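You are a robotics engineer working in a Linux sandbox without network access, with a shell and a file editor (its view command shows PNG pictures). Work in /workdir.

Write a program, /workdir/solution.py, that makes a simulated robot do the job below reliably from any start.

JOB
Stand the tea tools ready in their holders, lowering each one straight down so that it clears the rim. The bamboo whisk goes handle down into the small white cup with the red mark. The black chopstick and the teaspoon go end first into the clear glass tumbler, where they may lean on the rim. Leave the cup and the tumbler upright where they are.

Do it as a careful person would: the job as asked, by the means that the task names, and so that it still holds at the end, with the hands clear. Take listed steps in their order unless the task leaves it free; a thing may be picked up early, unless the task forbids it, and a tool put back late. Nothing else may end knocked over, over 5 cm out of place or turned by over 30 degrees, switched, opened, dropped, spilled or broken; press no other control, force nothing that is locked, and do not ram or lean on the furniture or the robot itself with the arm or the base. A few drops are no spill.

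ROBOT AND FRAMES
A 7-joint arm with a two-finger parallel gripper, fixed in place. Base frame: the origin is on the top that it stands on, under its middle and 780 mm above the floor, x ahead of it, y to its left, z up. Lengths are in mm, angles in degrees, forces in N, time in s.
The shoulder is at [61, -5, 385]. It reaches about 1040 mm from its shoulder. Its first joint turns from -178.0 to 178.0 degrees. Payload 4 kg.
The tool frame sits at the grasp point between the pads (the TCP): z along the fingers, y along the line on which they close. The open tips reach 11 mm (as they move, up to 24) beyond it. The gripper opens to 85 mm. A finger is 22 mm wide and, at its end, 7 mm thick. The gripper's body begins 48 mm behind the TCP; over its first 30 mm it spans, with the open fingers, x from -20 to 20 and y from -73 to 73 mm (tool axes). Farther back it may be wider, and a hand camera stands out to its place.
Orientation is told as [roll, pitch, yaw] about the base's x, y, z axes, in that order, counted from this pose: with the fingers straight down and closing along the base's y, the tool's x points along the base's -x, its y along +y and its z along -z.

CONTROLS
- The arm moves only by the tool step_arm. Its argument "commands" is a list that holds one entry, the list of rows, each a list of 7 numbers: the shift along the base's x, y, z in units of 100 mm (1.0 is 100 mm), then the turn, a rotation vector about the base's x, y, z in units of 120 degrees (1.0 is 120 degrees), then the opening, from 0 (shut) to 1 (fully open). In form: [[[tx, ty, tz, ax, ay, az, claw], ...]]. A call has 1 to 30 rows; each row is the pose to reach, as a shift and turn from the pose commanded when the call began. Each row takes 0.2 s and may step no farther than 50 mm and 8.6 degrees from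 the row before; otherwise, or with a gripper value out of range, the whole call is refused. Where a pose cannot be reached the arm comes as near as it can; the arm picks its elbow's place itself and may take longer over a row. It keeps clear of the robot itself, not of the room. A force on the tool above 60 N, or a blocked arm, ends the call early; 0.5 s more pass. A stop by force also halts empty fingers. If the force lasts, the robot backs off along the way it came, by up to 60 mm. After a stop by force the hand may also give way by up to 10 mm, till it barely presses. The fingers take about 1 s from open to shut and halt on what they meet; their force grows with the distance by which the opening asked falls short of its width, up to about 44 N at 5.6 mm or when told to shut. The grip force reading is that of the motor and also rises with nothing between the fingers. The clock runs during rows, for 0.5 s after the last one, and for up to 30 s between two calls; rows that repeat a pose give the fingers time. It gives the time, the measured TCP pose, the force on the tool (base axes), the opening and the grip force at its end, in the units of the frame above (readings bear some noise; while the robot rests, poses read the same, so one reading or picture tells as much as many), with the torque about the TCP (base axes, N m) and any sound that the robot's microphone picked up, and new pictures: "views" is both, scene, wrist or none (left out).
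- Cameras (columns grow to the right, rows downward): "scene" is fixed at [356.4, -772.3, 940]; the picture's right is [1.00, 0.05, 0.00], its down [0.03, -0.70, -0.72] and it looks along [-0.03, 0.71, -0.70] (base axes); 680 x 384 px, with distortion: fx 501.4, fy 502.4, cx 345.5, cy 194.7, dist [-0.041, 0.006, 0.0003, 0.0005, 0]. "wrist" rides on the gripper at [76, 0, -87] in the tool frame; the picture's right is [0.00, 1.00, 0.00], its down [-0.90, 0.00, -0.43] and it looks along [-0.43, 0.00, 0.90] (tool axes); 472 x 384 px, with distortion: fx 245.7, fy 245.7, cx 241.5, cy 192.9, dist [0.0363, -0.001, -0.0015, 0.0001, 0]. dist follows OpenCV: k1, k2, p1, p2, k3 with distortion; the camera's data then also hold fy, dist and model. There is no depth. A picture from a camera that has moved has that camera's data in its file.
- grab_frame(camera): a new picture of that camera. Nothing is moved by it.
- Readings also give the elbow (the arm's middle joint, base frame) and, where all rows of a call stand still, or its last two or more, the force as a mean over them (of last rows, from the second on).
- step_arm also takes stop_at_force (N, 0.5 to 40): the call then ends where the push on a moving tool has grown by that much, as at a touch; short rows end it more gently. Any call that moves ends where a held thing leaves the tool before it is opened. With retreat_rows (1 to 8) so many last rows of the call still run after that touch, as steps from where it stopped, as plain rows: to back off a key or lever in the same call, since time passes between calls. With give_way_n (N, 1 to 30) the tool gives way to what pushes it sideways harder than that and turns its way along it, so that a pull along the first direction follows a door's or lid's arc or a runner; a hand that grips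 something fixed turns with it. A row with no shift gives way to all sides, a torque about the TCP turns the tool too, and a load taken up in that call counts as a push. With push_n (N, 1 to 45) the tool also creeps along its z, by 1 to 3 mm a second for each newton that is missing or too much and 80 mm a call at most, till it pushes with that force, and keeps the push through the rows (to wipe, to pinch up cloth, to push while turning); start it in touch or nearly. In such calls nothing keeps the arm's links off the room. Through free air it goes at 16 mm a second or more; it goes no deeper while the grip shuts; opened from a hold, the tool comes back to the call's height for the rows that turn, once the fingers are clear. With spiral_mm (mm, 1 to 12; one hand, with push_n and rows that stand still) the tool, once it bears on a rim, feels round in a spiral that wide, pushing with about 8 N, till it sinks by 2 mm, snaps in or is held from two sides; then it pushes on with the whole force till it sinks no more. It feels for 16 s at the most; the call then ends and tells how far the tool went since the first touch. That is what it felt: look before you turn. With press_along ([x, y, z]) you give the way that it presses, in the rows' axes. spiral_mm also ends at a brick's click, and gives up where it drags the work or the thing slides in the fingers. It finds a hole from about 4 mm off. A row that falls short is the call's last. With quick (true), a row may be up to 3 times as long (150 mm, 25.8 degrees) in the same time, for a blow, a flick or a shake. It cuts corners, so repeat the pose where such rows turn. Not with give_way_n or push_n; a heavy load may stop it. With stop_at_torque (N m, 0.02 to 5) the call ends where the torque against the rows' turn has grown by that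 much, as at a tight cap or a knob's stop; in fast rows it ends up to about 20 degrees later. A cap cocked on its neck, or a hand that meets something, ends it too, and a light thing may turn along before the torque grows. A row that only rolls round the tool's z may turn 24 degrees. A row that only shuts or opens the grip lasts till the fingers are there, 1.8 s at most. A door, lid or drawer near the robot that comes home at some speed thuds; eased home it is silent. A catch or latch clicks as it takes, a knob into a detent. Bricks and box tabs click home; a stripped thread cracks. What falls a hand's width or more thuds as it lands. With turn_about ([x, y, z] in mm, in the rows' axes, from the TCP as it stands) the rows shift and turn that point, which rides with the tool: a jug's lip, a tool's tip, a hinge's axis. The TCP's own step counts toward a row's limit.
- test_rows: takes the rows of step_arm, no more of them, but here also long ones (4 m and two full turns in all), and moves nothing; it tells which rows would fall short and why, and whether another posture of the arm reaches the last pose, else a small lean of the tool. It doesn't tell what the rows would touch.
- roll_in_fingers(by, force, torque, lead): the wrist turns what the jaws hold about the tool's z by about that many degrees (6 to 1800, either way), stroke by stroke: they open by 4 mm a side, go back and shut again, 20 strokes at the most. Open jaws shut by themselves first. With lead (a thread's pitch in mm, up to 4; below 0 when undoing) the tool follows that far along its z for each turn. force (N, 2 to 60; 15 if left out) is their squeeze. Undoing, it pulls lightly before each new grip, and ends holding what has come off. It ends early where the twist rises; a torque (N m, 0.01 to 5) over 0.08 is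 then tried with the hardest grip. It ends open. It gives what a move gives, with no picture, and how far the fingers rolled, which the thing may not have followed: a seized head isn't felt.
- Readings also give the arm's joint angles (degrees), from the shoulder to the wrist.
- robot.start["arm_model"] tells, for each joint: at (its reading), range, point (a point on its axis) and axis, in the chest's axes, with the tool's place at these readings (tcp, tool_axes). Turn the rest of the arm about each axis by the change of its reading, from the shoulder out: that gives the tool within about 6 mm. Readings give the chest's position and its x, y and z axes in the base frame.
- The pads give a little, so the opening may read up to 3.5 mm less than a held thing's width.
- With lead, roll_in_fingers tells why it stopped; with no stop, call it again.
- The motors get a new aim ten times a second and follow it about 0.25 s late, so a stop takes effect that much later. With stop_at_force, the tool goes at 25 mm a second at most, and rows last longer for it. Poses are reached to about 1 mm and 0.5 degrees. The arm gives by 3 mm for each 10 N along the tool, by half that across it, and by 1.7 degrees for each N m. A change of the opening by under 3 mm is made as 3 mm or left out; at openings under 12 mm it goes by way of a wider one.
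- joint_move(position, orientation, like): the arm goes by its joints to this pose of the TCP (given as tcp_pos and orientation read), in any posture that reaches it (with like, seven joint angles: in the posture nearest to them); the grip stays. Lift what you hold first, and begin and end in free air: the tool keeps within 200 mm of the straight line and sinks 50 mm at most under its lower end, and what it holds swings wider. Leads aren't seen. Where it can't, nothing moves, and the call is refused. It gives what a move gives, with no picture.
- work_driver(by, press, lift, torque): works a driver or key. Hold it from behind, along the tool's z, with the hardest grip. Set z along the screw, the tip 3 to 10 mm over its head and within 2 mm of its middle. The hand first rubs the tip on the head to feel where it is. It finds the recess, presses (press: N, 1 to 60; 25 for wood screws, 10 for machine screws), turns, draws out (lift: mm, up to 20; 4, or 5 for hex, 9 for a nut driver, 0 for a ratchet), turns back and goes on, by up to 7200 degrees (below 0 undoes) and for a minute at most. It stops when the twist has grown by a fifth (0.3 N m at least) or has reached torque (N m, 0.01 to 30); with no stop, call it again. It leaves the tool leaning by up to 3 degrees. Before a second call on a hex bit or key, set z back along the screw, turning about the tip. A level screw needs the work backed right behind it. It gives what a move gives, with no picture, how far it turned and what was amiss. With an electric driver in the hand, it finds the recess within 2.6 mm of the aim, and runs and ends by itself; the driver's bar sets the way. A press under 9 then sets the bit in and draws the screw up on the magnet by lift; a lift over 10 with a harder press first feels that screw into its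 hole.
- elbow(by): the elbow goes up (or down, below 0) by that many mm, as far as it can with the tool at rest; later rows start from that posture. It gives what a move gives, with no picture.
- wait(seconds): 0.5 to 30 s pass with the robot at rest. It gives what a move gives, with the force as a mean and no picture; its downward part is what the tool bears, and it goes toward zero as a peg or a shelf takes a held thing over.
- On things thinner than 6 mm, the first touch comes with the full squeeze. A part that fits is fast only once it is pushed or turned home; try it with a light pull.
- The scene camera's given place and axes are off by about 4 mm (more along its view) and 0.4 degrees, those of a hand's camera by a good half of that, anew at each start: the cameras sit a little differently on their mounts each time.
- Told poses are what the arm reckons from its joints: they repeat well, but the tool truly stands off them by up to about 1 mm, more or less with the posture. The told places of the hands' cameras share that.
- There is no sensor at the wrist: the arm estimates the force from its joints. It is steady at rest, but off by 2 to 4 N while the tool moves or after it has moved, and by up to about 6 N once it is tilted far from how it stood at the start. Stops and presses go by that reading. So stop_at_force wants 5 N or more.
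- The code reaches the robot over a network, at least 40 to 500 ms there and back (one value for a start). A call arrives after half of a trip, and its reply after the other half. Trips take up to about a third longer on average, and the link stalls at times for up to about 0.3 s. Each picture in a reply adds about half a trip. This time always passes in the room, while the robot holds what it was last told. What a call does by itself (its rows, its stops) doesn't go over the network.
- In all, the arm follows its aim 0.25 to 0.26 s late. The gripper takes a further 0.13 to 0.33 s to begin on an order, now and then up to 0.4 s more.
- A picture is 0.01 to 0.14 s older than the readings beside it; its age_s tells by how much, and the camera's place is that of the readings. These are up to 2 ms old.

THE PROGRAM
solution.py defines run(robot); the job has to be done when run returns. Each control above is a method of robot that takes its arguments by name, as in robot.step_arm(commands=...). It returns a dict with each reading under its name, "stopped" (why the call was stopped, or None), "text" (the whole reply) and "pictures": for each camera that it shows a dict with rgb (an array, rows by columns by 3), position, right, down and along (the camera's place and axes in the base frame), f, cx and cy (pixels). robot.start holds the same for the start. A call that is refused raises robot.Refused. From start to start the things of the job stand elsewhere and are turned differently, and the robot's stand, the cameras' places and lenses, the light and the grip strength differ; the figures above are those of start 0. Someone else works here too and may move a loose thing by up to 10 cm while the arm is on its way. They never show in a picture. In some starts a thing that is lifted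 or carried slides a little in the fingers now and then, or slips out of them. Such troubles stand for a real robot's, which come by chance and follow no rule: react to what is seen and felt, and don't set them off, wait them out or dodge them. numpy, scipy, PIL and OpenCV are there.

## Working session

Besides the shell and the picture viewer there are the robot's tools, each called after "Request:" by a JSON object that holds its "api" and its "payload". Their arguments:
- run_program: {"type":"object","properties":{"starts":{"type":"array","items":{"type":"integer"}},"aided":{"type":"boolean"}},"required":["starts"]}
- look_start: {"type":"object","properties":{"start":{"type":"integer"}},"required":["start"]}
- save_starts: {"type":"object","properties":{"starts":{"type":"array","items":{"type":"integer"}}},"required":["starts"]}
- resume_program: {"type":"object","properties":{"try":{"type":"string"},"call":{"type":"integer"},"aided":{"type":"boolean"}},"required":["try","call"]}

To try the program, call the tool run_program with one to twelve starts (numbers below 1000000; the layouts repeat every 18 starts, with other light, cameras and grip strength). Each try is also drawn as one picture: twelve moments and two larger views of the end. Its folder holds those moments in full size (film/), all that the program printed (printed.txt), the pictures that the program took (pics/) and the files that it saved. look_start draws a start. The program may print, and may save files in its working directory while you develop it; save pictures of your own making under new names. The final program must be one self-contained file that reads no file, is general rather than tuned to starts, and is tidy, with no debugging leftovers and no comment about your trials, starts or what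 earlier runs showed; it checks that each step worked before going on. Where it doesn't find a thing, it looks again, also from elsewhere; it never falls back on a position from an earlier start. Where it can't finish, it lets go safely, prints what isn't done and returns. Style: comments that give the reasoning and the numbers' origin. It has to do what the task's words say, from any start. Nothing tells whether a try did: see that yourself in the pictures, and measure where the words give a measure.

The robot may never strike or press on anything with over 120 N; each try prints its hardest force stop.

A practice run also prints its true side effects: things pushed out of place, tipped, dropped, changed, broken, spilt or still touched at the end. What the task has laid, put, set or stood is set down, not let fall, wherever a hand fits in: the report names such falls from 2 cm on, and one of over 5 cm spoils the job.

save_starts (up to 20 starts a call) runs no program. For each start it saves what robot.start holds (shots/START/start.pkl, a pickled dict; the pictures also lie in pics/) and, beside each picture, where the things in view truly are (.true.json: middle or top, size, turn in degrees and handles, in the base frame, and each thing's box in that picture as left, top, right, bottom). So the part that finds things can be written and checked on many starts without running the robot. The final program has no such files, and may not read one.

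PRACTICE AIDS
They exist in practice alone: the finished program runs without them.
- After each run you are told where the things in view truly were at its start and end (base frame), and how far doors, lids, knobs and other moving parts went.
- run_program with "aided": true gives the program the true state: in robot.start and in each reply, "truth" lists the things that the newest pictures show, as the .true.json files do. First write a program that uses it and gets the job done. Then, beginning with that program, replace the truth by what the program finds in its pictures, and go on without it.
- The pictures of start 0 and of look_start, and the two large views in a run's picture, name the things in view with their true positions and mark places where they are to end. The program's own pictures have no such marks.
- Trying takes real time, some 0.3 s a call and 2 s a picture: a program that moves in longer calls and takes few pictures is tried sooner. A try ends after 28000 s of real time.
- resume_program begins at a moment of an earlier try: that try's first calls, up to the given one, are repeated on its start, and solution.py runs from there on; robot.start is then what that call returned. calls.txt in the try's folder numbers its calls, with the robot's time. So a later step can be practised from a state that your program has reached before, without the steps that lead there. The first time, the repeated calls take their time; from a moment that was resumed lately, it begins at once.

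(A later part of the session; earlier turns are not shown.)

```bash
cd /workdir && ls -la . src dev runs shots | head -120 && wc -l src/* dev/*.py
```

```text
.:
total 64
drwxr-xr-x  8 agent agent  4096 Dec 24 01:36 .
drwxr-xr-x 22 root  root   4096 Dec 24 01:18 ..
drwxr-xr-x  2 agent agent  4096 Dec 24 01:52 dev
drwxr-xr-x  2 agent agent  4096 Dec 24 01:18 pics
drwxr-xr-x  7 agent agent  4096 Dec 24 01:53 runs
drwxr-xr-x 20 agent agent  4096 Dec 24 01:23 shots
-rw-r--r--  1 agent agent 30605 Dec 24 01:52 solution.py
drwxr-xr-x  2 agent agent  4096 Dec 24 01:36 src
drwxr-xr-x  3 agent agent  4096 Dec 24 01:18 start0

dev:
total 14616
drwxr-xr-x 2 agent agent    4096 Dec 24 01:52 .
drwxr-xr-x 8 agent agent    4096 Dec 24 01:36 ..
-rw-r--r-- 1 agent agent    3882 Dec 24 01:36 aided_run.py
-rw-r--r-- 1 agent agent    1931 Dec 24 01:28 base.py
-rw-r--r-- 1 agent agent     660 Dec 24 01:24 dump.py
-rw-r--r-- 1 agent agent    1429 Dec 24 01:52 exp_spoon.py
-rw-r--r-- 1 agent agent    2036 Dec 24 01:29 hand.py
-rw-r--r-- 1 agent agent    1493 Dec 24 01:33 ik.py
-rw-r--r-- 1 agent agent    1046 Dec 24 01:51 load.py
-rw-r--r-- 1 agent agent 2404443 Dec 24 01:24 m0.png
-rw-r--r-- 1 agent agent 2284339 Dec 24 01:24 m1.png
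-rw-r--r-- 1 agent agent 2199110 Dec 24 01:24 m2.png
-rw-r--r-- 1 agent agent     752 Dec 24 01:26 mont.py
-rw-r--r-- 1 agent agent    2693 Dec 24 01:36 plantest.py
-rw-r--r-- 1 agent agent 1627556 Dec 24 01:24 s0.png
-rw-r--r-- 1 agent agent    2493 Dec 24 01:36 stub.py
-rw-r--r-- 1 agent agent 2354847 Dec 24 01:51 v.png
-rw-r--r-- 1 agent agent 2376892 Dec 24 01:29 v2.png
-rw-r--r-- 1 agent agent 1658682 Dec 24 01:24 w0.png

runs:
total 28
drwxr-xr-x 7 agent agent 4096 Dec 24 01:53 .
drwxr-xr-x 8 agent agent 4096 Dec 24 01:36 ..
drwxr-xr-x 4 agent agent 4096 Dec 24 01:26 002_start0
drwxr-xr-x 4 agent agent 4096 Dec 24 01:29 003_start18
drwxr-xr-x 4 agent agent 4096 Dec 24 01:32 004_start18
drwxr-xr-x 4 agent agent 4096 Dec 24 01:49 005_start18
drwxr-xr-x 4 agent agent 4096 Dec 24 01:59 006_start12

shots:
total 80
drwxr-xr-x 20 agent agent 4096 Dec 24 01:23 .
drwxr-xr-x  8 agent agent 4096 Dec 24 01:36 ..
drwxr-xr-x  3 agent agent 4096 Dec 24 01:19 0
drwxr-xr-x  3 agent agent 4096 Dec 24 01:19 1
drwxr-xr-x  3 agent agent 4096 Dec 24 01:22 10
drwxr-xr-x  3 agent agent 4096 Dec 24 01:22 11
drwxr-xr-x  3 agent agent 4096 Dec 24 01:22 12
drwxr-xr-x  3 agent agent 4096 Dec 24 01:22 13
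drwxr-xr-x  3 agent agent 4096 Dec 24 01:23 14
drwxr-xr-x  3 agent agent 4096 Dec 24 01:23 15
drwxr-xr-x  3 agent agent 4096 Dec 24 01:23 16
drwxr-xr-x  3 agent agent 4096 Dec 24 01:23 17
drwxr-xr-x  3 agent agent 4096 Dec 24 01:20 2
drwxr-xr-x  3 agent agent 4096 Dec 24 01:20 3
drwxr-xr-x  3 agent agent 4096 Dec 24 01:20 4
drwxr-xr-x  3 agent agent 4096 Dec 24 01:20 5
drwxr-xr-x  3 agent agent 4096 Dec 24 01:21 6
drwxr-xr-x  3 agent agent 4096 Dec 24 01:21 7
drwxr-xr-x  3 agent agent 4096 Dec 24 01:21 8
drwxr-xr-x  3 agent agent 4096 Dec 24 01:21 9

src:
total 40
drwxr-xr-x 2 agent agent  4096 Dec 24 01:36 .
drwxr-xr-x 8 agent agent  4096 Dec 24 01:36 ..
-rw-r--r-- 1 agent agent   971 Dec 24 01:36 a_head.py
-rw-r--r-- 1 agent agent  2718 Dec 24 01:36 b_things.py
-rw-r--r-- 1 agent agent  7212 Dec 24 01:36 c_arm.py
-rw-r--r-- 1 agent agent 15782 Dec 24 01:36 d_plan.py
   23 src/a_head.py
   78 src/b_things.py
  155 src/c_arm.py
  309 src/d_plan.py
   66 dev/aided_run.py
   31 dev/base.py
   10 dev/dump.py
   26 dev/exp_spoon.py
   33 dev/hand.py
   27 dev/ik.py
   22 dev/load.py
   14 dev/mont.py
   33 dev/plantest.py
   45 dev/stub.py
  872 total
```

```bash
cd /workdir && cat src/a_head.py src/b_things.py src/c_arm.py
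```

```text
"""Stand the whisk in the small cup, then the chopstick and the teaspoon in the tumbler.

The hand camera sweeps the counter, and shapes of known size are matched to its pictures.
Each tool is then handled in a loop of look, plan, move and look again, so a tool that was
shifted, upturned or lost from the fingers is simply found and taken anew.

Lengths are in mm and angles in degrees, in the base frame; the counter is the plane z = 0.
A hand pose is (x, y, z, heading, tilt): the heading is the way that the camera's side of the
hand faces, and the tilt swings the fingers from straight down toward it. So the fingers always
close along a level line. Headings are not wrapped, as they also tell how the wrist is wound.
"""
import itertools
from dataclasses import dataclass, replace
from functools import cached_property

import cv2
import numpy as np
from scipy import ndimage, optimize
from scipy.spatial.transform import Rotation

UP = np.array([0.0, 0.0, 1.0])


# ---------------------------------------------------------------- the things

# Outlines as (distance from the foot, radius), measured on the things. The foot of a tool is
# the end that should go down: the whisk's handle, the chopstick's tip, the spoon's bowl.
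OUTLINES = {
    "whisk": ((0, 10.5), (52, 11), (75, 23), (95, 29), (108, 26)),
    "chopstick": ((0, 1.8), (115, 2.8), (230, 3.5)),
    "teaspoon": ((0, 2), (6, 9), (15, 13.5), (25, 14.5), (36, 12), (47, 3), (70, 3), (132, 4.7), (140, 3)),
    "cup": ((0, 24), (45, 26)),
    "tumbler": ((0, 35), (92, 40)),
    "cup stack": ((0, 32), (105, 49), (198, 49)),
    "mixing bowl": ((0, 70), (50, 112), (98, 135)),
    "tea bowl": ((0, 40), (25, 60), (59, 62)),
    "dish": ((0, 25), (25, 42)),
}
FLOORS = {"cup": 5.0, "tumbler": 12.0}  # height of a holder's inner floor


def level(heading):
    """The level unit vector at this heading."""
    return np.array([np.cos(np.radians(heading)), np.sin(np.radians(heading)), 0.0])


def bearing(vector):
    return np.degrees(np.arctan2(vector[1], vector[0]))


def wrap(angle):
    return (angle + 180) % 360 - 180


def unit(vector):
    return vector / np.linalg.norm(vector, axis=-1, keepdims=True)


@dataclass(frozen=True, eq=False)
class Thing:
    """A thing's place: its foot and the unit vector from there to its other end."""

    name: str
    foot: np.ndarray
    axis: np.ndarray
    flipped: bool = False  # the other end counts as the foot

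    @property
    def length(self):
        return OUTLINES[self.name][-1][0]

    @property
    def outline(self):
        outline = np.array(OUTLINES[self.name], float)
        return [self.length, 0] + outline[::-1] * [-1, 1] if self.flipped else outline

    @property
    def middle(self):
        return self.at(self.length / 2)

    def at(self, distance):
        return self.foot + np.multiply.outer(distance, self.axis)

    def radius(self, distance):
        return np.interp(distance, *self.outline.T)

    def other_way(self):
        return Thing(self.name, self.at(self.length), -self.axis, not self.flipped)

    def ring(self, distance, radius, count):
        side = unit(np.cross(self.axis, UP if abs(self.axis[2]) < 0.9 else level(0)))
        angles = np.linspace(0, 2 * np.pi, count, endpoint=False)[:, None]
        return self.at(distance) + radius * (np.cos(angles) * side + np.sin(angles) * np.cross(self.axis, side))

    @cached_property
    def surface(self):
        """Points on its skin, so dense that a finger (22 by 7) cannot pass between them."""
        along = np.linspace(0, self.length, int(self.length / 10) + 2)
        return np.vstack([self.ring(s, r, int(r) + 3) for s, r in zip(along, self.radius(along))])


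# ---------------------------------------------------------------- the arm

OPEN = 85.0
TRAVEL_Z = 250.0  # keeps the finger tips about 30 over the tallest thing, the cup stack


class Setback(Exception):
    """A step did not work out; the caller looks again and makes a new attempt."""


def axes(heading, tilt):
    """The tool's x, y and z axes, as columns."""
    ahead, sin, cos = level(heading), np.sin(np.radians(tilt)), np.cos(np.radians(tilt))
    return np.array([cos * ahead + sin * UP, level(heading - 90), sin * ahead - cos * UP]).T


def raised(pose, by):
    return pose + [0, 0, by, 0, 0]


def overhead(pose):
    """The pose at travelling height over this one, with the fingers down."""
    return np.array([pose[0], pose[1], max(pose[2], TRAVEL_Z), pose[3], 0.0])


def subdivide(poses, shift, turn):
    """The way through the poses, without the first, in steps of at most this shift and turn."""
    steps = []
    for a, b in zip(poses, poses[1:]):
        count = max(np.linalg.norm(b[:3] - a[:3]) / shift, np.linalg.norm(b[3:] - a[3:]) / turn, 1)
        steps.extend(np.linspace(a, b, int(np.ceil(count)) + 1)[1:])
    return steps


def turn_between(old, new):
    return Rotation.from_matrix(new @ old.T).as_rotvec(degrees=True)


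class Kinematics:
    """Foretells the joint angles along a way: the arm moves its joints as little as it can."""

    def __init__(self, start):
        self.model = {key: np.array(value, float) for key, value in start["arm_model"].items()}
        self.chest = np.array(start["chest position"]), np.array(start["chest axes"]).T
        self.shoulder = self.forward(self.model["at"])[2][1]

    def forward(self, joints):
        """The TCP, the tool's axes, and each joint's point and axis."""
        model, (shift, turn) = self.model, self.chest
        changes = Rotation.from_rotvec(model["axis"] * (joints - model["at"])[:, None], degrees=True)
        points, spins = [], []
        for point, axis, change in zip(model["point"], model["axis"], changes.as_matrix()):
            points.append(turn @ point + shift)
            spins.append(turn @ axis)
            shift, turn = shift + turn @ (point - change @ point), turn @ change
        return turn @ model["tcp"] + shift, turn @ model["tool_axes"].T, np.array(points), np.array(spins)

    def follow(self, joints, poses):
        """The joints at the end of the way, and the least room to a joint's end along it."""
        joints, room = np.array(joints, float), np.inf
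        low, high = self.model["range"].T
        for pose in subdivide(poses, 50, 12):
            aim = axes(*pose[3:])
            for _ in range(2):
                tcp, tool, points, spins = self.forward(joints)
                jacobian = np.vstack([np.cross(spins, tcp - points).T / 1000, spins.T])
                error = np.r_[(pose[:3] - tcp) / 1000, np.radians(turn_between(tool, aim))]
                step = np.degrees(jacobian.T @ np.linalg.solve(jacobian @ jacobian.T + 1e-6 * np.eye(6), error))
                joints += step
            # A straight elbow is where the reach ends, so it counts as an end 10 degrees early.
            room = min(room, *(joints - low), *(high - joints), joints[3] - 12)
            if room < 0 or abs(step).max() > 8 or points[3, 2] < TRAVEL_Z + 100:
                return joints, -1.0
        return joints, room


class Arm:
    """Moves the hand through poses, and keeps track of the pose last commanded."""

    def __init__(self, robot):
        self.robot = robot
        self.kinematics = Kinematics(robot.start)
        self.reading = robot.start
        self.width = min(self.reading["opening"], OPEN)
        # With the last joint at zero, the camera's side of the hand faces away from the shoulder.
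        self.adopt_reading(self.outward(self.reading["tcp_pos"]) + self.joints[6])

    @property
    def joints(self):
        return np.array(self.reading["joint angles"])

    @property
    def measured(self):
        """The TCP and the tool's axes as last read."""
        turn = Rotation.from_euler("xyz", self.reading["orientation"], degrees=True)
        return np.array(self.reading["tcp_pos"]), turn.as_matrix() @ axes(180, 0)

    def outward(self, point):
        return bearing(np.subtract(point[:3], self.kinematics.shoulder))

    def windings(self, heading, point):
        """The ways to wind the wrist to this heading here; the elbow adds a little to its range."""
        nearest = self.outward(point) + wrap(heading - self.outward(point))
        return [h for h in (nearest, nearest - 360, nearest + 360) if abs(h - self.outward(point)) < 195]

    def adopt_reading(self, heading):
        """After a stop, rows count from where the arm stands."""
        tcp, self.tool = self.measured
        heading += wrap(bearing(self.tool[:, 1]) + 90 - heading)
        self.pose = np.r_[tcp, heading, np.degrees(np.arctan2(self.tool[2, 0], -self.tool[2, 2]))]

    def row(self, pose):
        turn = turn_between(self.tool, axes(*pose[3:]))
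        return np.r_[(pose[:3] - self.pose[:3]) / 100, turn / 120, self.width / OPEN].tolist()

    def move(self, *poses, speed=200.0, feel=None):
        """Go through the poses at this speed (mm/s). With feel (N), tell whether a touch ended it."""
        steps = subdivide([self.pose, *poses], speed * 0.2, min(8.0, speed / 15))
        options = {"stop_at_force": feel} if feel else {}
        while steps:
            # 20 rows of 8 degrees stay under the half turn at which a rotation vector wraps.
            part, steps = steps[:20], steps[20:]
            rows = [[self.row(pose) for pose in part]]
            if not feel and "would fall short" in self.robot.test_rows(commands=rows):
                raise Setback("the way is out of reach")
            self.reading = self.robot.step_arm(commands=rows, **options)
            tcp, tool = self.measured
            aim = axes(*part[-1][3:])
            astray = np.linalg.norm(tcp - part[-1][:3]) > 5 or np.linalg.norm(turn_between(tool, aim)) > 3
            if self.reading["stopped"] or astray or "out of reach" in self.reading["text"]:
                self.adopt_reading(part[len(part) // 2][3])
                if feel and "force" in str(self.reading["stopped"]):
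                    return True
                raise Setback(f"the move ended early ({self.reading['stopped'] or 'out of reach'})")
            self.pose, self.tool = part[-1], aim
        return False

    def grip(self, width):
        """Ask for this opening, and return the one that is reached."""
        if width != self.width:
            self.width = width
            self.reading = self.robot.step_arm(commands=[[[0.0] * 6 + [width / OPEN]] * 3])
        return self.reading["opening"]

    def travel(self, pose):
        """Go up, across at travelling height, and take on the pose's tilt there."""
        height = max(pose[2], TRAVEL_Z)
        self.move(raised(self.pose, max(0, TRAVEL_Z - self.pose[2])), np.r_[pose[:2], height, pose[3:]])

    def raise_elbow(self):
        """The elbow drifts sideways as the hand turns; on top it leaves the joints most room."""
        if abs(self.joints[2]) > 15:
            self.reading = self.robot.elbow(by=300)
```

```bash
cd /workdir && cat src/d_plan.py dev/stub.py dev/aided_run.py
```

```text
# ---------------------------------------------------------------- planning

LEAST_GAP, GOOD_GAP = 5.0, 22.0  # things are placed to about 3, so a gap under 5 may be none
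LEAST_ROOM, GOOD_ROOM = 2.0, 15.0  # degrees left to a joint's end
WRIST = 310.0  # from the TCP back to the wrist's middle, by the arm model


def finger_reach(width):
    """How far the tips stand beyond the TCP: they swing on links of 57, from 11 (open) to 24."""
    return min(24.0, np.sqrt(57.2 ** 2 - (width / 2 - 5) ** 2) - 32)


def hand_boxes(width):
    """The hand as boxes (x from, to, |y| from, to, z from, to), measured in side views of it."""
    pad, tip = width / 2, finger_reach(width)
    return np.array([
        (-11, 11, pad, pad + 8, tip - 38, tip),  # finger ends
        (-15, 15, pad, pad + 17, tip - 50, tip - 32),
        (-20, 20, pad, pad + 32, tip - 65, tip - 44),  # finger links
        (-20, 20, 0, 48 + 0.6 * pad, -95, tip - 62),
        (-20, 20, 0, 63 + 0.24 * pad, -95, tip - 78),  # knuckles
        (-38, 38, 0, 38, -150, -78),  # body
        (-57, -30, 0, 18, -132, -88),  # plug
        (38, 102, 0, 22, -128, -80),  # hand camera
        (30, 80, 0, 46, -185, -138),  # the arm's own camera housing
        (-47, 47, 0, 47, -WRIST - 50, -150),  # wrist
    ])


def gap_to_boxes(points, origin, frame, boxes):
    """The least distance from the points to boxes that are set out in this frame."""
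    local = (points - origin) @ frame
    local[:, 1] = abs(local[:, 1])
    low, high = boxes[:, 0::2], boxes[:, 1::2]
    local = local[((local > low.min(0) - GOOD_GAP) & (local < high.max(0) + GOOD_GAP)).all(1), None]
    outside = np.maximum(np.maximum(low - local, local - high), 0)
    return np.sqrt((outside ** 2).sum(2).min(initial=GOOD_GAP ** 2))


def hand_gap(points, poses, width):
    """The hand's least gap to the points, and that of its body to the counter."""
    boxes, gap = hand_boxes(width), GOOD_GAP
    for pose in poses:
        frame = axes(*pose[3:])
        lowest = pose[2] + np.minimum(boxes[2:, 0::2] * frame[2], boxes[2:, 1::2] * frame[2]).sum(1).min()
        gap = min(gap, lowest, gap_to_boxes(points, pose[:3], frame, boxes))
    return gap


def penalty(value, least, good):
    """Nothing from good on, 10 at least, and ruled out below that."""
    return np.inf if value < least else 10 * (max(good - value, 0) / (good - least)) ** 2


@dataclass(frozen=True, eq=False)
class Grasp:
    """How a tool sits in the hand.

    A held tool's pose is (x, y, z of its foot, heading, tilt), with the way from its top to its
    foot in the place of the hand's fingers: tilt 0 is upright, 90 is lying with the foot ahead.
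    """

    thing: Thing
    along: float  # from the foot to where the hand's axis crosses the tool's
    depth: float  # how far beyond the TCP that crossing is
    bend: float  # the hand's tilt less the tool's
    spread: float  # the opening for coming and going
    cost: float = 0.0

    def hand(self, pose):
        heading, tilt = pose[3:]
        tcp = pose[:3] - self.along * axes(heading, tilt)[:, 2] - self.depth * axes(heading, tilt + self.bend)[:, 2]
        return np.r_[tcp, heading, tilt + self.bend]

    def resting(self, heading):
        """The tool's pose where it rests, seen by a hand of about this heading."""
        axis = self.thing.axis
        if abs(axis[2]) < 0.9:
            heading += wrap(2 * (bearing(axis) - heading)) / 2
        return np.r_[self.thing.foot, heading, np.degrees(np.arctan2(-axis @ level(heading), axis[2]))]

    def placed(self, pose):
        return replace(self.thing, foot=pose[:3], axis=-axes(*pose[3:])[:, 2])

    @cached_property
    def boxes(self):
        outline = self.thing.outline
        radii = np.maximum(outline[:-1, 1], outline[1:, 1])
        thick = np.minimum(radii, 6) if self.thing.name == "teaspoon" else radii  # a spoon is flat
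        return np.c_[-thick, thick, 0 * radii, radii, -outline[1:, 0], -outline[:-1, 0]]

    def gap(self, points, poses):
        """The tool's least gap to the points."""
        return min(gap_to_boxes(points, pose[:3], axes(*pose[3:]), self.boxes) for pose in poses)


def stick_grasps(thing):
    """Grasps for the chopstick or the spoon, each with its heading.

    The hand has to swing by a right angle, so it takes the tool leaning 30 degrees one way and
    ends 60 the other way. It takes it well up from the foot, to stay over the tumbler's rim, and
    with the lowest corner of the pads on the counter. Either end may go first.
    """
    best, least = (160, 100) if thing.name == "chopstick" else (108, 72)
    for tool, extra in ((thing, 0), (thing.other_way(), 1 if thing.name == "chopstick" else 6)):
        slope = np.degrees(np.arcsin(tool.axis[2]))
        for along, tilt in itertools.product(np.arange(least, tool.length - 18, 12), (0, 10, 20, 30, 40)):
            if tool.radius(along + 11) > 6 or tool.radius(along - 11) > 6:
                continue  # the spoon's bowl gives no hold
            lean = np.radians(tilt)
            depth = finger_reach(0) - (RESTING[thing.name] - 11 * np.sin(lean)) / np.cos(lean)
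            cost = extra + ((along - best) / 25) ** 2 + ((tilt - 30) / 18) ** 2
            yield Grasp(tool, along, depth, tilt - 90, 26.0, cost + slope / 30), bearing(-tool.axis)


def whisk_grasps(whisk):
    """Grasps for the whisk, each with its heading.

    The handle has to go into the cup, so the whisk is held by its crown, where that is widest.
    A whisk that stands on its crown is taken by the handle, to be laid down first.
    """
    crown = whisk.outline[whisk.outline[:, 1].argmax(), 0]
    if whisk.axis[2] > 0.9:
        for heading, tilt in itertools.product(range(0, 360, 20), (-20, -10, 0, 10, 20, 30, 40)):
            yield Grasp(whisk, crown, 3.0, tilt, 80.0, (tilt / 25) ** 2), heading
    elif whisk.axis[2] < -0.9:
        for heading, tilt in itertools.product(range(0, 360, 15), (-45, -55, -65, -75)):
            yield Grasp(whisk.other_way(), 80.0, 16.0, tilt, 50.0, ((tilt + 60) / 15) ** 2), heading
    else:
        lying = np.degrees(np.arccos(whisk.axis[2]))
        for way, tilt in itertools.product((1, -1), (0, 10, 20, 30, 40, 50)):
            heading = bearing(-way * whisk.axis)
            yield Grasp(whisk, crown, 6.0, way * (tilt - lying), 80.0, ((tilt - 45) / 20) ** 2), heading


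RESTING = {"chopstick": 3.0, "teaspoon": 7.0}  # height of the axis of a tool that lies


@dataclass(frozen=True, eq=False)
class Place:
    """Where a tool is put: it sinks from above to down, leans to final, and is let go."""

    above: np.ndarray
    down: np.ndarray
    final: np.ndarray
    cost: float = 0.0


def leaving(pose):
    """The hand's way out: back along its fingers till they are clear, then up."""
    back = np.r_[pose[:3] - 60 * axes(*pose[3:])[:, 2], pose[3:]]
    return [back, raised(back, max(TRAVEL_Z + 30 - back[2], 0))]


class Planner:
    """Chooses a grasp, a way and a place that the arm reaches and that keep off all else."""

    def __init__(self, arm, scene, tool, holder):
        self.arm, self.scene, self.tool, self.holder = arm, scene, tool, holder
        others = [thing for thing in scene.things() if thing.name not in (tool.name, holder.name)]
        self.others = np.vstack([np.empty((0, 3))] + [thing.surface for thing in others])
        self.points = np.vstack([self.others, holder.surface])

    def hand_cost(self, poses, width):
        # The room beyond the work is not mapped, so the wrist should not swing out into it.
        wrist = poses[0][:3] - WRIST * axes(*poses[0][3:])[:, 2]
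        spare = max(np.hypot(*poses[0][:2]), 620) + 60 - np.hypot(*wrist[:2])
        return penalty(hand_gap(self.points, poses, width), LEAST_GAP, GOOD_GAP) + penalty(spare, 0, 60)

    def picks(self):
        """(cost, grasp, the tool's pose) for each grasp that the hand can come down to."""
        grasps = whisk_grasps if self.tool.name == "whisk" else stick_grasps
        for grasp, heading in grasps(self.tool):
            hand = grasp.hand(grasp.resting(heading))
            cost = grasp.cost + self.hand_cost([raised(hand, by) for by in range(0, 200, 25)], grasp.spread)
            for wound in self.arm.windings(heading, hand):
                yield cost + ((wound - self.arm.outward(hand)) / 150) ** 2, grasp, grasp.resting(wound)

    def in_cup(self, grasp):
        for heading in range(0, 360, 15):
            down = np.r_[self.holder.at(FLOORS["cup"]), heading, 0]
            yield Place(raised(down, self.holder.length + 15), down, down)

    def in_tumbler(self, grasp):
        """Sink upright where there is room, then lean toward the rim so that nothing topples."""
        floor, rim = self.holder.at(FLOORS["tumbler"]), self.holder.length
        inner = self.holder.radius(rim) - 7  # less the wall and half of a stem
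        for heading, ahead, aside in itertools.product(range(0, 360, 20), (0, -12, 12), (0, -8, 8)):
            down = np.r_[floor + ahead * level(heading) + aside * level(heading + 90), heading, 0]
            sinking = [raised(down, by) for by in (0, 25, 50, 75)]
            cost = (penalty(grasp.gap(self.holder.surface, sinking), 5, 20) / 2
                    + penalty(grasp.gap(self.others, sinking), 0, 12))
            for way in (1, -1):
                lean = way * np.degrees(np.arctan2(np.sqrt(inner ** 2 - aside ** 2) + way * ahead, rim - floor[2]))
                for share in (1, 0.6, 0.3, 0):
                    final = down + [0, 0, 0, 0, share * lean]
                    if share == 0 or (grasp.gap(self.others, [final]) > 2
                                      and hand_gap(self.points, [grasp.hand(final)], grasp.spread) > 8):
                        yield Place(raised(down, rim + 10), down, final, cost + 3 * (1 - share) + (way < 0))
                        break

    def on_counter(self, grasp):
        """Free spots for a whisk that has to be gripped anew: lying if it is held by the handle."""
        for spot, heading in itertools.product(self.scene.free_spots(self.points, self.tool.middle), range(0, 360, 30)):
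            if grasp.thing.flipped:
                whisk = lying_whisk(spot, heading).other_way()
                down = replace(grasp, thing=whisk).resting(heading)
            else:
                down = np.r_[spot, heading, 0]
            yield Place(raised(down, 40), down, down, 8 + np.linalg.norm(spot - self.tool.middle) / 100)

    def places(self, grasp, start):
        """(cost, place) for each place that leaves the hand room, best first."""
        if self.tool.name != "whisk":
            options = self.in_tumbler(grasp)
        elif grasp.thing.flipped:
            options = self.on_counter(grasp)
        elif self.tool.axis[2] > 0.9:
            options = self.in_cup(grasp)
        else:
            options = itertools.chain(self.in_cup(grasp), self.on_counter(grasp))
        found = []
        for place in options:
            hands = [grasp.hand(pose) for pose in np.linspace(place.down, place.above, 4)]
            out = subdivide([grasp.hand(place.final), *leaving(grasp.hand(place.final))], 40, 10)
            cost = place.cost + self.hand_cost(hands + out, grasp.spread)
            for wound in self.arm.windings(place.down[3], hands[0]) if np.isfinite(cost) else ():
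                turn = np.array([0, 0, 0, wound - place.down[3], 0])
                effort = abs(wound - start[3]) / 120 + ((wound - self.arm.outward(hands[0])) / 150) ** 2
                found.append((cost + effort, Place(place.above + turn, place.down + turn, place.final + turn)))
        return sorted(found, key=lambda option: option[0])

    def route(self, grasp, start, goal):
        """(cost, the tool's poses): low and over the counter, so that a slip does little harm."""
        options = []
        aside = level(bearing(goal - start) + 90)
        for extra, swerve in itertools.product((0, 20, 55, 100, 160), (0, -60, 60, -120, 120, -180, 180)):
            first, last = np.r_[start[:2], goal[2] + extra, start[3:]], raised(goal, extra)
            middle = (first + last) / 2 + np.r_[swerve * aside, 0, 0]
            poses = subdivide([start, first, middle, last, goal], 20, 8)
            off = np.mean(~self.scene.on_counter(np.array([grasp.placed(pose).middle for pose in poses])))
            options.append((extra / 30 + abs(swerve) / 90 + 10 * off, poses))
        best = np.inf, None
        for cost, poses in sorted(options, key=lambda option: option[0]):
            if cost >= best[0]:
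                break
            # The straight lift and the last sinking belong to the grasp and the place.
            across = [pose for pose in poses if abs(pose - start)[[0, 1, 3, 4]].max() > 1] or poses[-1:]
            gap = min(grasp.gap(self.points, across), hand_gap(self.points, map(grasp.hand, across), grasp.spread))
            cost += penalty(gap, LEAST_GAP, GOOD_GAP - 4)
            if cost < best[0]:
                best = cost, poses
        return best

    def delivery(self, grasp, start, joints, bound=np.inf):
        """(cost, route, place) for a tool that is held at start; no route if none beats the bound."""
        best = bound, None, None
        follow = self.arm.kinematics.follow
        unreachable = set()
        for cost, place in self.places(grasp, start):
            if cost >= best[0]:
                break
            kind = (*np.round(place.down[:2] / 60), place.down[3], np.sign(place.final[4]))
            if kind in unreachable:
                continue
            ending = [grasp.hand(place.down), grasp.hand(place.final), *leaving(grasp.hand(place.final))]
            lifted = np.r_[start[:2], place.above[2], start[3:]]
            room = follow(joints, [grasp.hand(pose) for pose in (start, lifted, place.above)] + ending)[1]
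            if cost + penalty(room, LEAST_ROOM, GOOD_ROOM) < best[0]:
                route_cost, route = self.route(grasp, start, place.above)
                if route:
                    room = follow(joints, [grasp.hand(pose) for pose in (start, *route[::2], route[-1])] + ending)[1]
                    cost += route_cost + penalty(room, LEAST_ROOM, GOOD_ROOM)
                    if cost < best[0]:
                        best = cost, route, place
            unreachable.add(kind)
        return best

    def pick(self):
        """The grasp, and the tool's pose in it, that is best with the whole move in mind."""
        best, tried = (np.inf, None, None), []
        for cost, grasp, start in sorted(self.picks(), key=lambda option: option[0]):
            if cost >= best[0] - 2 or (best[1] and len(tried) >= 12):
                break
            # For a standing whisk the heading matters little to what follows, so two of each bend do.
            kind = grasp.bend, grasp.thing.flipped
            if tried.count(kind) >= 2:
                continue
            hand = grasp.hand(start)
            joints, room = self.arm.kinematics.follow(
                self.arm.joints, [self.arm.pose, np.r_[hand[:2], TRAVEL_Z, hand[3:]], hand])
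            cost += penalty(room, LEAST_ROOM, GOOD_ROOM)
            if cost < best[0]:
                tried.append(kind)
                rest, route, _ = self.delivery(grasp, start, joints, best[0] - cost)
                if route:
                    best = cost + rest, grasp, start
        if not best[1]:
            raise Setback("there is no clear way to take it to its place")
        return best[1:]


def lying_whisk(middle, heading):
    """A whisk on its side, crown toward the heading: it rests on its handle's end and its crown."""
    slope = np.arcsin((29 - 10.5) / 97)
    axis = np.cos(slope) * level(heading) + np.sin(slope) * UP
    return Thing("whisk", np.r_[(middle - 54 * axis)[:2], 10.5], axis)


import pickle, time
NAMES={'bamboo whisk':'whisk','teaspoon':'teaspoon','chopstick':'chopstick','small cup':'cup','sake cup':'cup','tumbler':'tumbler','plastic cup':'cup stack','steel mixing bowl':'mixing bowl','tea bowl':'tea bowl','small dish':'dish'}
def from_truth(t):
    n=NAMES.get(t['name'])
    if not n: return None
    c=np.array(t.get('centre',t.get('top')),float)
    if n in('chopstick','teaspoon'):
        ax=-level(t['yaw']); L=OUTLINES[n][-1][0]
        return Thing(n,np.r_[(c-ax*L/2)[:2],RESTING[n]],ax)
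    if n=='whisk' and t['tilt']>150: return Thing(n,np.r_[c[:2],108],-UP)
    if n=='whisk' and t['tilt']>50: return None
    return Thing(n,np.r_[c[:2],0],UP)
class Logger:
    def __init__(s,robot): s.robot=robot; s.start=robot.start; s.Refused=robot.Refused; s.log=[dict(robot.start,call='start',tag='start')]; s.tag=''; s.state=robot.start
    def __getattr__(s,name):
        def f(**kw):
            r=getattr(s.robot,name)(**kw)
            if 'tcp_pos' in r: s.state=r
            e={k:v for k,v in s.state.items() if k not in('pictures','truth')}; e.update(r); e.update(call=name,tag=s.tag,kw=kw)
            e['pictures']={c:{k:v for k,v in p.items() if k!='rgb'} for c,p in r.get('pictures',{}).items()}
            s.log.append(e)
            return r
        return f
    def save(s):
        s.log[0]['pictures']={c:{k:v for k,v in p.items() if k!='rgb'} for c,p in s.start['pictures'].items()}
        pickle.dump(s.log,open('log.pkl','wb'))
class Scene:
    def __init__(s): s.known={}
    def take(s,r):
        for t in r.get('truth',[]):
            th=from_truth(t)
            if th is None: continue
            if th.name in('chopstick','teaspoon','whisk') and t['foot_top_z'][0]>8: continue
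            key=th.name if th.name not in('dish','tea bowl') else (th.name,round(th.foot[0]/20),round(th.foot[1]/20))
            s.known[key]=th
    def things(s): return list(s.known.values())
    def on_counter(s,p):
        b=s.known['mixing bowl'].foot; k=s.known['cup stack'].foot
        n=level(bearing(k-b)+44.5)
        return (p-k)@n<30
    def free_spots(s,points,near):
        g=np.array([(near[0]+x,near[1]+y,0) for x in range(-160,161,20) for y in range(-160,161,20)],float)
        g=g[s.on_counter(g+60*level(bearing(s.known['cup stack'].foot-s.known['mixing bowl'].foot)+44.5))]
        d=np.linalg.norm(g[:,None,:2]-points[None,:,:2],axis=2).min(1)
        return g[np.argsort(-np.minimum(d,90)+np.linalg.norm(g-near,axis=1)/10)[:3]]
def run(robot):
    robot=Logger(robot)
    try: job(robot)
    finally: robot.save()
def job(robot):
    arm=Arm(robot); sc=Scene(); sc.take(robot.start)
    notes=open('notes.txt','w')
    def shot(tag,cams=('wrist',),name=None):
        robot.tag=tag
        for c in cams: r=robot.grab_frame(camera=c); sc.take(r)
        note(tag,name,r)
    def note(tag,name,r=None):
        a=arm.reading; r=r or a
        t=[{k:v for k,v in t.items() if k in('centre','yaw','tilt','foot_top_z','handles')} for t in r['truth'] if NAMES.get(t['name'])==name and name]
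        print(len(robot.log)-1,tag,a['time'],np.round(arm.pose,1),a['tcp_pos'],'F',a['contact_force'],'w',a['opening'],a['gripper_force'],a['stopped'] or '',*[list(x.values()) for x in t],file=notes,flush=True)
    sign=np.sign(arm.joints[6])
    arm.move(raised(arm.pose,330-arm.pose[2]))
    for az in sign*np.arange(70,-71,-20)+sign*5:
        arm.move(np.r_[(arm.kinematics.shoulder+450*level(az))[:2],330,az+90*sign,0]); shot('survey')
        arm.raise_elbow()
    shot('survey',('scene',))
    def look(p,tag,name):
        for off in (-50,50):
            h=arm.outward(p)+off
            arm.travel(np.r_[(p+10*level(h))[:2],TRAVEL_Z+20,h,0]); arm.raise_elbow(); shot(tag,name=name)
    lying=None
    for name,holder in (('whisk','cup'),('chopstick','tumbler'),('teaspoon','tumbler')):
      for attempt in range(4):
        try:
            look(sc.known[name].middle,'look '+name,name)
            tool=sc.known[name]
            t0=time.process_time()
            pl=Planner(arm,sc,tool,sc.known[holder]); g,start=pl.pick()
            print(name,'plan',g.thing.flipped,g.along,g.bend,np.round(start),round(time.process_time()-t0,1),file=notes)
            hand=g.hand(start)
            arm.travel(hand); arm.grip(g.spread); arm.move(raised(hand,100)); shot('hover '+name,name=name)
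            if np.linalg.norm(sc.known[name].foot-tool.foot)>3: raise Setback('moved')
            arm.move(raised(hand,45),speed=100); shot('close '+name,name=name)
            if np.linalg.norm(sc.known[name].foot-tool.foot)>3: raise Setback('moved')
            if name=='whisk':
                arm.move(hand,speed=25,feel=8); note('down',name)
                arm.grip(2*g.thing.radius(g.along)-5)
            else:
                arm.move(raised(hand,4),speed=25,feel=8)
                touched=arm.move(raised(hand,-3),speed=4,feel=5); note(f'touch {touched}',name)
                arm.move(raised(arm.pose,1),speed=10); note('up',name)
                arm.grip(0)
            shot('gripped '+name,name=name)
            arm.move(g.hand(raised(start,30)),speed=60); shot('lifted '+name,('wrist','scene'),name)
            _,route,place=pl.delivery(g,raised(start,30),arm.joints)
            print('place',np.round(place.final),file=notes)
            arm.move(*map(g.hand,route),speed=120); shot('above '+name,('wrist','scene'),name)
            arm.move(g.hand(raised(place.down,8)),speed=25,feel=6); note('low',name)
            arm.move(g.hand(raised(place.down,0.5)),speed=5,feel=5); note('down',name)
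            if place.final[4]!=place.down[4]:
                arm.move(*map(g.hand,subdivide([raised(place.down,1),raised(place.final,2)],10,4)),speed=60); note('leaned',name)
            arm.grip(g.spread); note('open',name)
            arm.move(*leaving(arm.pose),speed=100); arm.grip(OPEN); note('left',name)
            sc.known[name]=g.placed(place.final)
            if g.thing.flipped: sc.known[name]=sc.known[name].other_way()
            if name=='whisk' and np.linalg.norm(place.down[:2]-sc.known['cup'].foot[:2])>20: continue
            look(sc.known[holder].middle,'check '+name,name)
            break
        except Setback as e:
            print(name,e); note('setback '+str(e),name)
            arm.grip(max(arm.width,30)); arm.move(raised(arm.pose,max(0,TRAVEL_Z-arm.pose[2]))); arm.grip(OPEN)
```

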